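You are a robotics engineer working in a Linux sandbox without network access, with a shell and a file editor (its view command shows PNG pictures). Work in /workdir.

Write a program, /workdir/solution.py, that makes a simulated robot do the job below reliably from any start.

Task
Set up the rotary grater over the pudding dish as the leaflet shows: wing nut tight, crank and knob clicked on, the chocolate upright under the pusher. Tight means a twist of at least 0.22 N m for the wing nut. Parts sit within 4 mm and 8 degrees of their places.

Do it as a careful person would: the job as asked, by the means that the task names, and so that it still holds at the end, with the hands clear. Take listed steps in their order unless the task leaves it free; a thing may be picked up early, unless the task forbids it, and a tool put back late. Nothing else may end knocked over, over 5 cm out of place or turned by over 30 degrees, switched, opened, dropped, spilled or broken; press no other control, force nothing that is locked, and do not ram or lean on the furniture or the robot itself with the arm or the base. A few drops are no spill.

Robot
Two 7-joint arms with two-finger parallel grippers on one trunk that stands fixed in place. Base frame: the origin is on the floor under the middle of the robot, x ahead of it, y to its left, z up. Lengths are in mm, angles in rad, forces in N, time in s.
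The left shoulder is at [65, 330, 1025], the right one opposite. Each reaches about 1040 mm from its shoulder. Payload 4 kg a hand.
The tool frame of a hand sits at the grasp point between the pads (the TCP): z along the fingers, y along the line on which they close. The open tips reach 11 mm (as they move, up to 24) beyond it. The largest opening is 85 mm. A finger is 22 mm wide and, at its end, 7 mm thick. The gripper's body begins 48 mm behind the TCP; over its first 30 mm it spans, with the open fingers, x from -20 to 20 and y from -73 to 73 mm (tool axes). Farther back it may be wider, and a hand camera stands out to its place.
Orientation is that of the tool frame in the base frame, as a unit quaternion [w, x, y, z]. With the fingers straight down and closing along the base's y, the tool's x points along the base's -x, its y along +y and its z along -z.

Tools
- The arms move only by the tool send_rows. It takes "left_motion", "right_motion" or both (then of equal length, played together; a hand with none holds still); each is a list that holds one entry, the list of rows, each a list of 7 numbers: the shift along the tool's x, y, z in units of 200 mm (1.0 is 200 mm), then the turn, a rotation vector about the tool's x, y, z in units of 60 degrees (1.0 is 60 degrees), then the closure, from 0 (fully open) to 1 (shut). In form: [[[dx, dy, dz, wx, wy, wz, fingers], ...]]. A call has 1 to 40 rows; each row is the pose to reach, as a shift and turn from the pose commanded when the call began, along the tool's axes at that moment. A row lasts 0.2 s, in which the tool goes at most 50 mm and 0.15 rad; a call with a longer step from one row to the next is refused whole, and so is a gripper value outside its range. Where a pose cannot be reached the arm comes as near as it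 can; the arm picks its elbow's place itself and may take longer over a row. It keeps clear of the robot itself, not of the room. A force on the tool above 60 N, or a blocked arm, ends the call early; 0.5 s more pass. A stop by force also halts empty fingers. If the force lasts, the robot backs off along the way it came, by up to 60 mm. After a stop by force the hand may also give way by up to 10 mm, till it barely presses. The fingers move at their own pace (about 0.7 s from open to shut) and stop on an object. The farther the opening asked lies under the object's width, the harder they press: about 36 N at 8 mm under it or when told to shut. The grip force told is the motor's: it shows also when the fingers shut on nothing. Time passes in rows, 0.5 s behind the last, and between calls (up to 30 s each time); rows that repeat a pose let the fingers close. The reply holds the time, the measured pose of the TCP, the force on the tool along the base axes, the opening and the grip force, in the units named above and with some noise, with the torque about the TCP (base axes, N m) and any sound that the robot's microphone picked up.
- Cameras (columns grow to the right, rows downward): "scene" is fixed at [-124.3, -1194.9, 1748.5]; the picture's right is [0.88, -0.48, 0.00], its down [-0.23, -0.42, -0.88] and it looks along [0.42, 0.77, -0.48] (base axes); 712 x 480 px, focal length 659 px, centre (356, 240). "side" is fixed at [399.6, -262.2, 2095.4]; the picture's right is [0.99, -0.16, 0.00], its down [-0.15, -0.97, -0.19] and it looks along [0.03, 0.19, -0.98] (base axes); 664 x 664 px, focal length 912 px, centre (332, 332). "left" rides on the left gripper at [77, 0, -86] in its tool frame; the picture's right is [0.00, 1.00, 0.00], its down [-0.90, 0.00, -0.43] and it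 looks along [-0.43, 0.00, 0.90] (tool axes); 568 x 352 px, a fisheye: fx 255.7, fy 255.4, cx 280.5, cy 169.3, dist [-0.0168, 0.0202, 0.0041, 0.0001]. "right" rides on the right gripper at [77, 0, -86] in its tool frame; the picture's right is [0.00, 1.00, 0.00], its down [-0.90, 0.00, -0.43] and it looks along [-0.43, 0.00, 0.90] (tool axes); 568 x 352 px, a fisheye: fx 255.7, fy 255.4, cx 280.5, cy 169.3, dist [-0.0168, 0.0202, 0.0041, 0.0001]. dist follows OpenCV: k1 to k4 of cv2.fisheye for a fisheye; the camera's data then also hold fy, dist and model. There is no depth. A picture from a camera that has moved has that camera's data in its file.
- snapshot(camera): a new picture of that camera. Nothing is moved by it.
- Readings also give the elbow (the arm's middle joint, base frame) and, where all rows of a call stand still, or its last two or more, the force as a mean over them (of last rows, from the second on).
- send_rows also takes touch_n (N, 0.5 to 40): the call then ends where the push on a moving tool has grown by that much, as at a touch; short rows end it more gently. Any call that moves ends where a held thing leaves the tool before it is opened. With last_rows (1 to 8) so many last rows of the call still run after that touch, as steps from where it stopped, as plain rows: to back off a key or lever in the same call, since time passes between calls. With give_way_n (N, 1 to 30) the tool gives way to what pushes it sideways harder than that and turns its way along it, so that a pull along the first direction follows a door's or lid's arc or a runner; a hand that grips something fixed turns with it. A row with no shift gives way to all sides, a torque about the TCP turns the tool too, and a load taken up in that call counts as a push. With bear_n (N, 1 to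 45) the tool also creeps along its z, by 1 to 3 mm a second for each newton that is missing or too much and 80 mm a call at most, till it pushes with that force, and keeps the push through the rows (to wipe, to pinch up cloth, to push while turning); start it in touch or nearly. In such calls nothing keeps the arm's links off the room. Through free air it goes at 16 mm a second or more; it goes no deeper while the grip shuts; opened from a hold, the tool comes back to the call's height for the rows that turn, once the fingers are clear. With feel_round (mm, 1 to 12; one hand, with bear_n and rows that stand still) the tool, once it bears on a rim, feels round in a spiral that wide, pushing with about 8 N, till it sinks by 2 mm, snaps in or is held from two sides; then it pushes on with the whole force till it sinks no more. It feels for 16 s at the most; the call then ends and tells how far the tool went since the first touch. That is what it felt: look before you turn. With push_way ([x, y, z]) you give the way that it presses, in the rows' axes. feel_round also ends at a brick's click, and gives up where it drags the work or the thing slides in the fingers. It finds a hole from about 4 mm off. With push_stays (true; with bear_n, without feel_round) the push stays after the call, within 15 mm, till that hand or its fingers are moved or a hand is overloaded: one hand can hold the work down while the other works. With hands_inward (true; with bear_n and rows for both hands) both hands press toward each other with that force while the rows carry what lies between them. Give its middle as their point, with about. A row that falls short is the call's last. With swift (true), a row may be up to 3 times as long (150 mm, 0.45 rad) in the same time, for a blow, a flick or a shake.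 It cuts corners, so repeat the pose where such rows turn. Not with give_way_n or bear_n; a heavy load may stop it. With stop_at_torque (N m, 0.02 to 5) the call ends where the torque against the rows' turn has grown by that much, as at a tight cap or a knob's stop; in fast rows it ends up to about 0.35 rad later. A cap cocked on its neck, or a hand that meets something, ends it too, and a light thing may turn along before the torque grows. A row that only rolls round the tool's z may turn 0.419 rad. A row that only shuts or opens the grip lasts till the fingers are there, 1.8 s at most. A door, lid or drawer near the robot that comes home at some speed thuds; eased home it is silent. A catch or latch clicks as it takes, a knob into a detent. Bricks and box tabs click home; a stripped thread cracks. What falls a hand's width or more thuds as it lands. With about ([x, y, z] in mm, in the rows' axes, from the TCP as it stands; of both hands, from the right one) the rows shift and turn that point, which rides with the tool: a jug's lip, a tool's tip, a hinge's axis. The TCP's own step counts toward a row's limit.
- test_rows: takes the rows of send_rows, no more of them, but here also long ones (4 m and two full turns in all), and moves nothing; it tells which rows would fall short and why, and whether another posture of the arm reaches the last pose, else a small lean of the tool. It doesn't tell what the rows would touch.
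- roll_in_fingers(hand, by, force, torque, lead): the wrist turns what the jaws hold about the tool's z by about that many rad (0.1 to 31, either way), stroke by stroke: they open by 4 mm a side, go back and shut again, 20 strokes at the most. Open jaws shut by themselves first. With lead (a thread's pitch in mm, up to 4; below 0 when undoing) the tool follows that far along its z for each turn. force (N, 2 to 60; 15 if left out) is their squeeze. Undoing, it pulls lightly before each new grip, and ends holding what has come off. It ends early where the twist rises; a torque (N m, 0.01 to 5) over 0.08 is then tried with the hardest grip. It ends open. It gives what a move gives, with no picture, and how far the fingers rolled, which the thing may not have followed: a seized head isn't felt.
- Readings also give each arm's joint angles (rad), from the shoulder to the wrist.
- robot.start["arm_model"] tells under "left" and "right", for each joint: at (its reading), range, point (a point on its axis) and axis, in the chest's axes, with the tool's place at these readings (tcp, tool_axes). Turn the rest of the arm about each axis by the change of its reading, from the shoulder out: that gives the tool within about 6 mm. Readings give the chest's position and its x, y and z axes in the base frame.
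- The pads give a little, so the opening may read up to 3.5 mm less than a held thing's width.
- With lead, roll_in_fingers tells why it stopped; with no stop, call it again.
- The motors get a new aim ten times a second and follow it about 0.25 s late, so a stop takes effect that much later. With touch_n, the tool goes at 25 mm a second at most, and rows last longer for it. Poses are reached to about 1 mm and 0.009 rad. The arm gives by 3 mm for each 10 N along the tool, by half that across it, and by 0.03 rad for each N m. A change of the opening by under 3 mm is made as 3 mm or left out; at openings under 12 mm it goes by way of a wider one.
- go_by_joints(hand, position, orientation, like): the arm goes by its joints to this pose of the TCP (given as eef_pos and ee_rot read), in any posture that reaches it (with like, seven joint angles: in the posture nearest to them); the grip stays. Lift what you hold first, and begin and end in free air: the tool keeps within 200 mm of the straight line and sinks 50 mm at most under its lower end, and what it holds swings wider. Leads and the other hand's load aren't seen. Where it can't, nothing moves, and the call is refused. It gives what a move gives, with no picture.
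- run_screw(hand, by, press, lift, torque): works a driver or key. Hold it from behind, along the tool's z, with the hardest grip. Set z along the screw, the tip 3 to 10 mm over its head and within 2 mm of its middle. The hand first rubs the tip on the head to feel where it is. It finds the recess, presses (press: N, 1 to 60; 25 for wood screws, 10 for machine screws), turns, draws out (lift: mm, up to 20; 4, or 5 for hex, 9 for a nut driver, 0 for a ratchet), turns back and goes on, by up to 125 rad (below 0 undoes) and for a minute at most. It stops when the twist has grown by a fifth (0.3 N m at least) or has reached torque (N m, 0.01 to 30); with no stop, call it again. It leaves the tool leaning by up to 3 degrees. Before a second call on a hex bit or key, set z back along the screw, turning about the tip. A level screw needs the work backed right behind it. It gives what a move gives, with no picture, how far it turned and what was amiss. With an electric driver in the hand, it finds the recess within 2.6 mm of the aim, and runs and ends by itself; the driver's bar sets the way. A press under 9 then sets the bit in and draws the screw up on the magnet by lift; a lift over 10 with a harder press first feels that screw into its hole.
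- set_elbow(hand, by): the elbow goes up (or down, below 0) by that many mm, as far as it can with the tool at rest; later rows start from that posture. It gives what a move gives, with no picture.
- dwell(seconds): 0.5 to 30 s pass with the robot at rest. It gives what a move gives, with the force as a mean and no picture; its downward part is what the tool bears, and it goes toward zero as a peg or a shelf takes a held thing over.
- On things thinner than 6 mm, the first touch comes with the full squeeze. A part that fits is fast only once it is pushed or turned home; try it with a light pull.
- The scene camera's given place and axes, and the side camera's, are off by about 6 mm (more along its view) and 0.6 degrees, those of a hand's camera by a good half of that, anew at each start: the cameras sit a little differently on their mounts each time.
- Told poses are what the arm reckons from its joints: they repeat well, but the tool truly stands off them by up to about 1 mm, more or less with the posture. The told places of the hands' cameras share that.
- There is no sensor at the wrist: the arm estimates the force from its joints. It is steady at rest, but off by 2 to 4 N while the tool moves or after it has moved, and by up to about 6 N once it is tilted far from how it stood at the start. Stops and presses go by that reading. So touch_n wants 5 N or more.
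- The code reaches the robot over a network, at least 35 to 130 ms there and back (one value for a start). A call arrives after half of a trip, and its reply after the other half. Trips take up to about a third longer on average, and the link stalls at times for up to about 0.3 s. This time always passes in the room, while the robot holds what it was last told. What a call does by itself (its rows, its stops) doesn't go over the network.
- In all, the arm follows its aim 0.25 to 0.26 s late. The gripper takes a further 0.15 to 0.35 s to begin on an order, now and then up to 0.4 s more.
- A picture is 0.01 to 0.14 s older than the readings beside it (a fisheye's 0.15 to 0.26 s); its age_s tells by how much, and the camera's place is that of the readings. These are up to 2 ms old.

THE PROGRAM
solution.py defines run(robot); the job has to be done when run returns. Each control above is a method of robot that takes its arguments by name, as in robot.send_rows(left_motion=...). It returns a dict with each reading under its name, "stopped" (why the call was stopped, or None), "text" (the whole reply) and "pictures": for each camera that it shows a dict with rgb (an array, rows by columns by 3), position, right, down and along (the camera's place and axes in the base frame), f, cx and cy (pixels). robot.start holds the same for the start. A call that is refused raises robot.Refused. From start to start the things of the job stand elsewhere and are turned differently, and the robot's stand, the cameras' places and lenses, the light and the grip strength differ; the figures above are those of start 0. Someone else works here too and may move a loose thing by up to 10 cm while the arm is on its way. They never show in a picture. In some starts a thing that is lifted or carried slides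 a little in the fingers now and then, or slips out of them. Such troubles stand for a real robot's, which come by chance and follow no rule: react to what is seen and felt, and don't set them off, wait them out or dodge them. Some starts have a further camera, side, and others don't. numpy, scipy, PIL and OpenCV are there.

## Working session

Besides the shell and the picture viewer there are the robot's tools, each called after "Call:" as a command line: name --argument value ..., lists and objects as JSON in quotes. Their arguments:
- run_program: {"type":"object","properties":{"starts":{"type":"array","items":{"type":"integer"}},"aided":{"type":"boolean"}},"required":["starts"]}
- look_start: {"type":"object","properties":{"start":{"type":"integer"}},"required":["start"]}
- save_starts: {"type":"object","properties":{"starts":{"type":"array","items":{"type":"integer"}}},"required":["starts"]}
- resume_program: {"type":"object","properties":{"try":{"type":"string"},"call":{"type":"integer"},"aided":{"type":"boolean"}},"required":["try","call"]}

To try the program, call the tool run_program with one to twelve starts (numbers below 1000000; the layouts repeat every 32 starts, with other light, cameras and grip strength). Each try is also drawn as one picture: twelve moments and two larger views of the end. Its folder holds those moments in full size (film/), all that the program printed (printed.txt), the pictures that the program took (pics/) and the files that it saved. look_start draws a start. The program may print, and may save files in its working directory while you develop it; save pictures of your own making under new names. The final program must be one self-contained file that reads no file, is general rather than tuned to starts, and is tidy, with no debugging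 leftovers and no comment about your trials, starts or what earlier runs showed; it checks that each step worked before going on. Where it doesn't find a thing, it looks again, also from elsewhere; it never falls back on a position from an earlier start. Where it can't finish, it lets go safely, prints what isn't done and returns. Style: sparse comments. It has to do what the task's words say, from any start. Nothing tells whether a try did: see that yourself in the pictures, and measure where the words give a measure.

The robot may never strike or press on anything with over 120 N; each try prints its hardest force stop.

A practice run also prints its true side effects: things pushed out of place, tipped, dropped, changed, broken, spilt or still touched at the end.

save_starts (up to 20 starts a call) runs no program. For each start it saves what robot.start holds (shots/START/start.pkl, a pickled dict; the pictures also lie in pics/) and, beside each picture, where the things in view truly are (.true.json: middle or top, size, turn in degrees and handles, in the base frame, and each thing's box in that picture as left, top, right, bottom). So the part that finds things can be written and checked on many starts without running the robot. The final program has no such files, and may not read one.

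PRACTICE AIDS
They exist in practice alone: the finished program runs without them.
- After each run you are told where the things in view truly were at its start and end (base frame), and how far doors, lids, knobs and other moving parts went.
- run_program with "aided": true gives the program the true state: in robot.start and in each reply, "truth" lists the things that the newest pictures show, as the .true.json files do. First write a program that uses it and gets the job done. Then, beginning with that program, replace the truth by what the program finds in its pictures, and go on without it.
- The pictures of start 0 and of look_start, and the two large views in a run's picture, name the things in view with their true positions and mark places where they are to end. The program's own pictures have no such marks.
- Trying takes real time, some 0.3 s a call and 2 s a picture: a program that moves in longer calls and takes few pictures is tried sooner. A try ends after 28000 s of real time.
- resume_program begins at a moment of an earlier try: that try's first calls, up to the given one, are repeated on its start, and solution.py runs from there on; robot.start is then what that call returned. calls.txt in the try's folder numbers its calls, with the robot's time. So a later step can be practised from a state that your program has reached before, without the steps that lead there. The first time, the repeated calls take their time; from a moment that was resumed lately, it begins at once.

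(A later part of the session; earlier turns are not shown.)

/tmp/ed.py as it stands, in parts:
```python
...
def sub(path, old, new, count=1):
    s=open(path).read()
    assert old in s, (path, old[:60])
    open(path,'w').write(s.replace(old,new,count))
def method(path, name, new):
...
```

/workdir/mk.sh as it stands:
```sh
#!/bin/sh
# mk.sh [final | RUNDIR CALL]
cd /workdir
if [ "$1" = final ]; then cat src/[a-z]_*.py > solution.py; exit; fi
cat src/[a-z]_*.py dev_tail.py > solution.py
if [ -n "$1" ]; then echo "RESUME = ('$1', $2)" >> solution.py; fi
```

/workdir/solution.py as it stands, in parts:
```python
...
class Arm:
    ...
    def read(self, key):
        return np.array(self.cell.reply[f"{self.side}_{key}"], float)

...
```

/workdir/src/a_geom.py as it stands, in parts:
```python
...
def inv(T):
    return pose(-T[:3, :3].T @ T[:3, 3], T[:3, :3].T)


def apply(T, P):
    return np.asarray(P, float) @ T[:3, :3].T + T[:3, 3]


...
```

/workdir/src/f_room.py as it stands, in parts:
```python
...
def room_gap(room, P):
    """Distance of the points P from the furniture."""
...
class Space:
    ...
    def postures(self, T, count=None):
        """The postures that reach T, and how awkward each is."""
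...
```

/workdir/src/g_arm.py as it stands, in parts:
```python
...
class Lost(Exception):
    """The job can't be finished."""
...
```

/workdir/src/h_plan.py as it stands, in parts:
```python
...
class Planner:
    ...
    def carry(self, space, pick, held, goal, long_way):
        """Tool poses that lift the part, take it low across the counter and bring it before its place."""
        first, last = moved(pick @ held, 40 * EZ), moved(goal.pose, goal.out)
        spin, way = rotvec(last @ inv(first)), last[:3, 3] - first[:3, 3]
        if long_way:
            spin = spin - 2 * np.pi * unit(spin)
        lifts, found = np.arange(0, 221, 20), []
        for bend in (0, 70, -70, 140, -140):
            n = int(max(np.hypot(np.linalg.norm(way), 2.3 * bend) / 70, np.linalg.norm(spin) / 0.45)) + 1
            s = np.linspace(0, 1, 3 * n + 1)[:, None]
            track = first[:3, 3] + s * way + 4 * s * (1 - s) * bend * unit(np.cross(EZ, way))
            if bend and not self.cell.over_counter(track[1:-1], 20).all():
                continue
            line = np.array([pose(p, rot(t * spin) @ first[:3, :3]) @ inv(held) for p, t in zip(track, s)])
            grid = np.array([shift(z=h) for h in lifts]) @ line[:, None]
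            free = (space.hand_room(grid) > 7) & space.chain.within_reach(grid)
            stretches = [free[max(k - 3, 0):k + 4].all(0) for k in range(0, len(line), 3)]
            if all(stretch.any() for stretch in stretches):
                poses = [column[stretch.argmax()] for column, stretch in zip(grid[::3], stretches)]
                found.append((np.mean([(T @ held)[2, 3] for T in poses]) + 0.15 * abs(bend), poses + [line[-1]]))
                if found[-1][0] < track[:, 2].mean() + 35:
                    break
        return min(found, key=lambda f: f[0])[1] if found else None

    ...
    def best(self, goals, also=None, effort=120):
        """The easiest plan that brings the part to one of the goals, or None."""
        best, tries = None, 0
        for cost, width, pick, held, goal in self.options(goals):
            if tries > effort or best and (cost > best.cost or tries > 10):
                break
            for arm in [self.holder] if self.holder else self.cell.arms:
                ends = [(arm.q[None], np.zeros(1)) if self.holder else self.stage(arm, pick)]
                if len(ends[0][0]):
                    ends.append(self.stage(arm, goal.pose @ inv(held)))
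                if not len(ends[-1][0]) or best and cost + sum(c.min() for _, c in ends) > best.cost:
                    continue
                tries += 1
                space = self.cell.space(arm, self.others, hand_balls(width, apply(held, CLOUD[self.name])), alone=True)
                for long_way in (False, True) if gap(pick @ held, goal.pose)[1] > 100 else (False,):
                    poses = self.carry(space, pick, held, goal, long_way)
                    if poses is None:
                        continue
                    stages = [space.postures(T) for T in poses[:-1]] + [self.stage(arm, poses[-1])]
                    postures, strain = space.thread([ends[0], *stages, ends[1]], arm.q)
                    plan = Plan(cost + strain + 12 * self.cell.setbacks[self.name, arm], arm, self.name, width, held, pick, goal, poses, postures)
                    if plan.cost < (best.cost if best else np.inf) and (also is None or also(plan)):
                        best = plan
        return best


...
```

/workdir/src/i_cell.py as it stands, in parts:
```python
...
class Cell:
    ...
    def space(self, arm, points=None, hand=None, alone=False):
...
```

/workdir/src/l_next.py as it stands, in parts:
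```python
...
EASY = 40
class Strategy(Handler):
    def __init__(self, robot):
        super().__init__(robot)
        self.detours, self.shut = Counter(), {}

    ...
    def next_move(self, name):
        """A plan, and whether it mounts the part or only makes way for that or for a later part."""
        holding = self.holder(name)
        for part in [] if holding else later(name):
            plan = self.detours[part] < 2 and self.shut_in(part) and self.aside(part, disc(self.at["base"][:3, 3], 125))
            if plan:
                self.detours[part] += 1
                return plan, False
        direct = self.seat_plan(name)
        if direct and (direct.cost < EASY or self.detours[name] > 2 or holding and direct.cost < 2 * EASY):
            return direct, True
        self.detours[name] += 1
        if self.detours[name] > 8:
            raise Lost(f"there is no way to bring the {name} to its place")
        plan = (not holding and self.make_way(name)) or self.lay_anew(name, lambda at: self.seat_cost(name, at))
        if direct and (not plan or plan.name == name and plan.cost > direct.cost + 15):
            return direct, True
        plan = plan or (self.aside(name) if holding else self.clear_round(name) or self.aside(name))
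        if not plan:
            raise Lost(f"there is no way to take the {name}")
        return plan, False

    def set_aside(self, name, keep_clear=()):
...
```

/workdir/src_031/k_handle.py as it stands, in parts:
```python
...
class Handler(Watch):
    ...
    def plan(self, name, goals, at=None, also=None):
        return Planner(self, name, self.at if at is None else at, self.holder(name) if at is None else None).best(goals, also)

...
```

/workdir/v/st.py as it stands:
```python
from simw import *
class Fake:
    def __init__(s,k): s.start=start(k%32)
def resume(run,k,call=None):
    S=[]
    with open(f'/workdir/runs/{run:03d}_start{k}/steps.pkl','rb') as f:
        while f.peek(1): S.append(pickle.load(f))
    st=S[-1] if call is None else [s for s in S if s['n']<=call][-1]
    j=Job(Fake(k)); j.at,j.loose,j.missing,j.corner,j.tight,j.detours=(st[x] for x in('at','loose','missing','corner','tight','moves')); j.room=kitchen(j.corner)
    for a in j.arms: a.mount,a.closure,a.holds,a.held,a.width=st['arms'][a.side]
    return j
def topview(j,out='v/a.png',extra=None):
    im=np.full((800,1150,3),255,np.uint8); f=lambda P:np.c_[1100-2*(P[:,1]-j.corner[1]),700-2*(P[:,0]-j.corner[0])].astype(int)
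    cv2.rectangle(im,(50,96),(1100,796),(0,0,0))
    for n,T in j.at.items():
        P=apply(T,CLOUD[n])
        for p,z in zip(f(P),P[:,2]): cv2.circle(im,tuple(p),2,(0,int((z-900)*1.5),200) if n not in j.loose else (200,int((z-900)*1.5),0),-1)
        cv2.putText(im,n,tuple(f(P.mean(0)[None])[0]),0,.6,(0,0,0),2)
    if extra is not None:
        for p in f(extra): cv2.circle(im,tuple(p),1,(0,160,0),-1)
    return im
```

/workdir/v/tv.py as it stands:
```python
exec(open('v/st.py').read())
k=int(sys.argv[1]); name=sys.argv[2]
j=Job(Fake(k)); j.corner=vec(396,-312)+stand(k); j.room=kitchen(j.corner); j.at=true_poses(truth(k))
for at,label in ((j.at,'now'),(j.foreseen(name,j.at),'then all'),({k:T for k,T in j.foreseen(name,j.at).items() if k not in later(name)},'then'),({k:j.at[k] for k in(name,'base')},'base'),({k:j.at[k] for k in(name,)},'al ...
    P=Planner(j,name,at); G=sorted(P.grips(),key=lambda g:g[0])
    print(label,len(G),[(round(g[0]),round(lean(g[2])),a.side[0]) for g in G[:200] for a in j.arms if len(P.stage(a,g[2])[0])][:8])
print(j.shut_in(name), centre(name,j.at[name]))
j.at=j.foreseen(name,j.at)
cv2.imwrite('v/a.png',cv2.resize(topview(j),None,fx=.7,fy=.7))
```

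View /workdir/v/a.png

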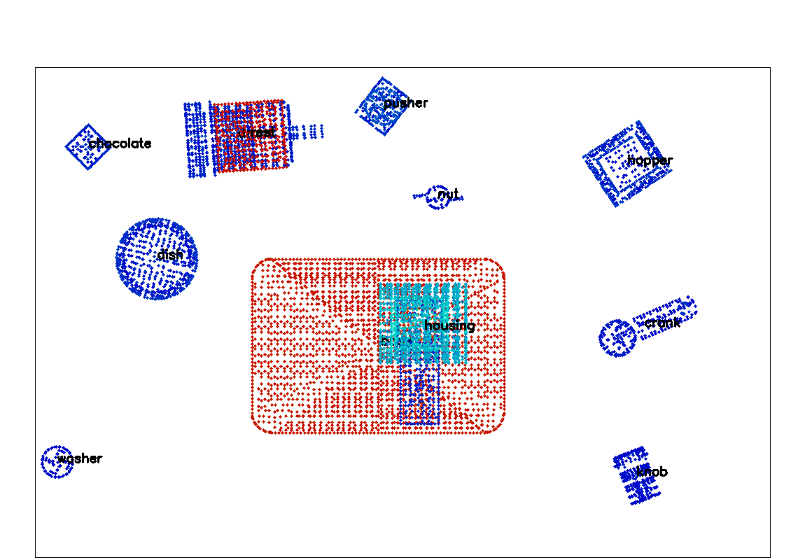

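```bash
cd /workdir; cat > /tmp/e.py <<'E'
from ed import *
method('src/f_room.py','hand_room','''
    def hand_room(self, poses, spare=0):
        """Free room round the hand and its load at each of these poses; the furniture may come `spare` mm nearer."""
        C = self.hand[:, :3] @ np.swapaxes(poses[..., :3, :3], -1, -2) + poses[..., None, :3, 3]
        return (np.minimum(self.things.query(C, distance_upper_bound=55)[0], room_gap(self.room, C) + spare) - self.hand[:, 3]).min(-1)
''')
H='src/h_plan.py'
sub(H,'''        lifts, found = np.arange(0, 221, 20), []
''','''        lifts, found = np.arange(0, 221, 20), []
        spare = max(0, 8 - (room_gap(space.room, apply(first @ inv(held), space.hand[:, :3])) - space.hand[:, 3]).min())
''')
sub(H,'space.hand_room(grid) > 7','space.hand_room(grid, spare) > 7')
sub(H,'[space.postures(T) for T in poses[:-1]]','[space.postures(T, 14) for T in poses[:-1]]')
L='src/l_next.py'
sub(L,'self.detours, self.shut = Counter(), {}','self.detours, self.shut, self.laid = Counter(), {}, set()')
sub(L,'direct.cost < EASY or self.detours[name] > 2 or holding and direct.cost < 2 * EASY):','self.detours[name] > 2 or direct.cost < EASY * (2 if holding or name in self.laid else 1)):')
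sub(L,'''            raise Lost(f"there is no way to take the {name}")
''','''            raise Lost(f"there is no way to take the {name}")
        self.laid.add(plan.name)
''')
sub(L,'plan.cost > direct.cost + 15','plan.cost > direct.cost + 5')
E
./py /tmp/e.py; tail -n +11 /tmp/d1.txt; pkill -f dry.py; (timeout 3000 ./py dry.py 12 16 0 7 28 > /tmp/d1.txt 2>&1 &) ; (timeout 3000 ./py dry.py 6 18 14 30 26 24 > /tmp/d2.txt 2>&1 &); sleep 480; cat /tmp/d1.txt /tmp/d2.txt
```

```text
== 20 47s 275 houL | wasR | nutR | tightR45 | disL | druL | crank r c31 w25 lean 20/73 | knoR | hopL | choL | pusL []
== 12 37s 307 **LAY nut r c15 w16 lean 10/10 up[0. 0. 1.]** | houL | wasR | nutR | tightR45 | disL | druL | craR | knoR | hopL | choL | pusL []
== 16 43s 315 houL | wasR | nutR | tightR40 | disL | druL | **LAY crank r c57 w25 lean 30/30 up[0. 0. 1.]** | crank r c45 w25 lean 30/76u | knoR | hopL | choL | pusL []
== 0 118s 319 houR | wasR | nutR | tightR40 | disL | druL | (74s) | **LAY pusher r c12 w26 lean 20/20 up[0. 0. 1.]** | **LAY crank r c35 w25 lean 10/10 up[0. 0. 1.]** | craR | knoR | hopR | choR | pusR []
== 7 61s 334 houL | wasR | **LAY chocolate r c14 w22 lean 10/10 up[0. 0. 1.]** | **LAY pusher l c15 w26 lean 20/20 up[0. 0. 1.]** | **LAY nut l c16 w16 lean 0/0 up[0. 0. 1.]** | nutL | tightR45 | disL | druL | craR | knoR | hopR | choR | pusL []
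== 28 37s 277 **LAY pusher r c14 w26 lean 20/20 up[0. 0. 1.]** | houL | wasL | nutL | tightL45 | disL | druL | craR | knoR | hopR | choL | pusL []
== 6 38s 296 **LAY hopper r c16 w42 lean 20/20 up[0. 0. 1.]** | houL | wasL | nutL | tightR40 | disL | druL | craR | knoR | hopL | choL | pusR []
== 18 35s 287 houR | wasR | nutR | tightR45 | dish r c31 w57 lean 30/30 | **LAY drum r c44 w52 lean 40/45 up[-0.2  1.   0.1]** | drum l c41 w52 lean 25/60 | craR | knoR | hopR | choR | pusR []
== 14 47s 291 **LAY knob r c19 w24 lean 4/8 up[-0.1  1.   0.1]** | houL | wasL | nutL | tightL45 | disL | druL | craR | knoR | hopR | choL | pusR ['jump1.6@nutL']
== 30 29s 254 houL | wasR | nutR | tightR45 | disL | druL | craR | knoR | hopL | choL | pusL []
== 26 34s 271 TURN | houL | wasL | nutR | tightR45 | disL | druL | craR | knoR | hopL | choR | pusR []
== 24 54s 287 houR | wasR | nutR | tightR45 | disL | druL | craR | **LAY knob l c15 w24 lean 4/8 up[0.1 1.  0.1]** | knoR | hopR | choL | pusL []
```

```bash
cd /workdir
./mk.sh; ./py -c "import ast;ast.parse(open('solution.py').read())"
```

```text
(no output)
```

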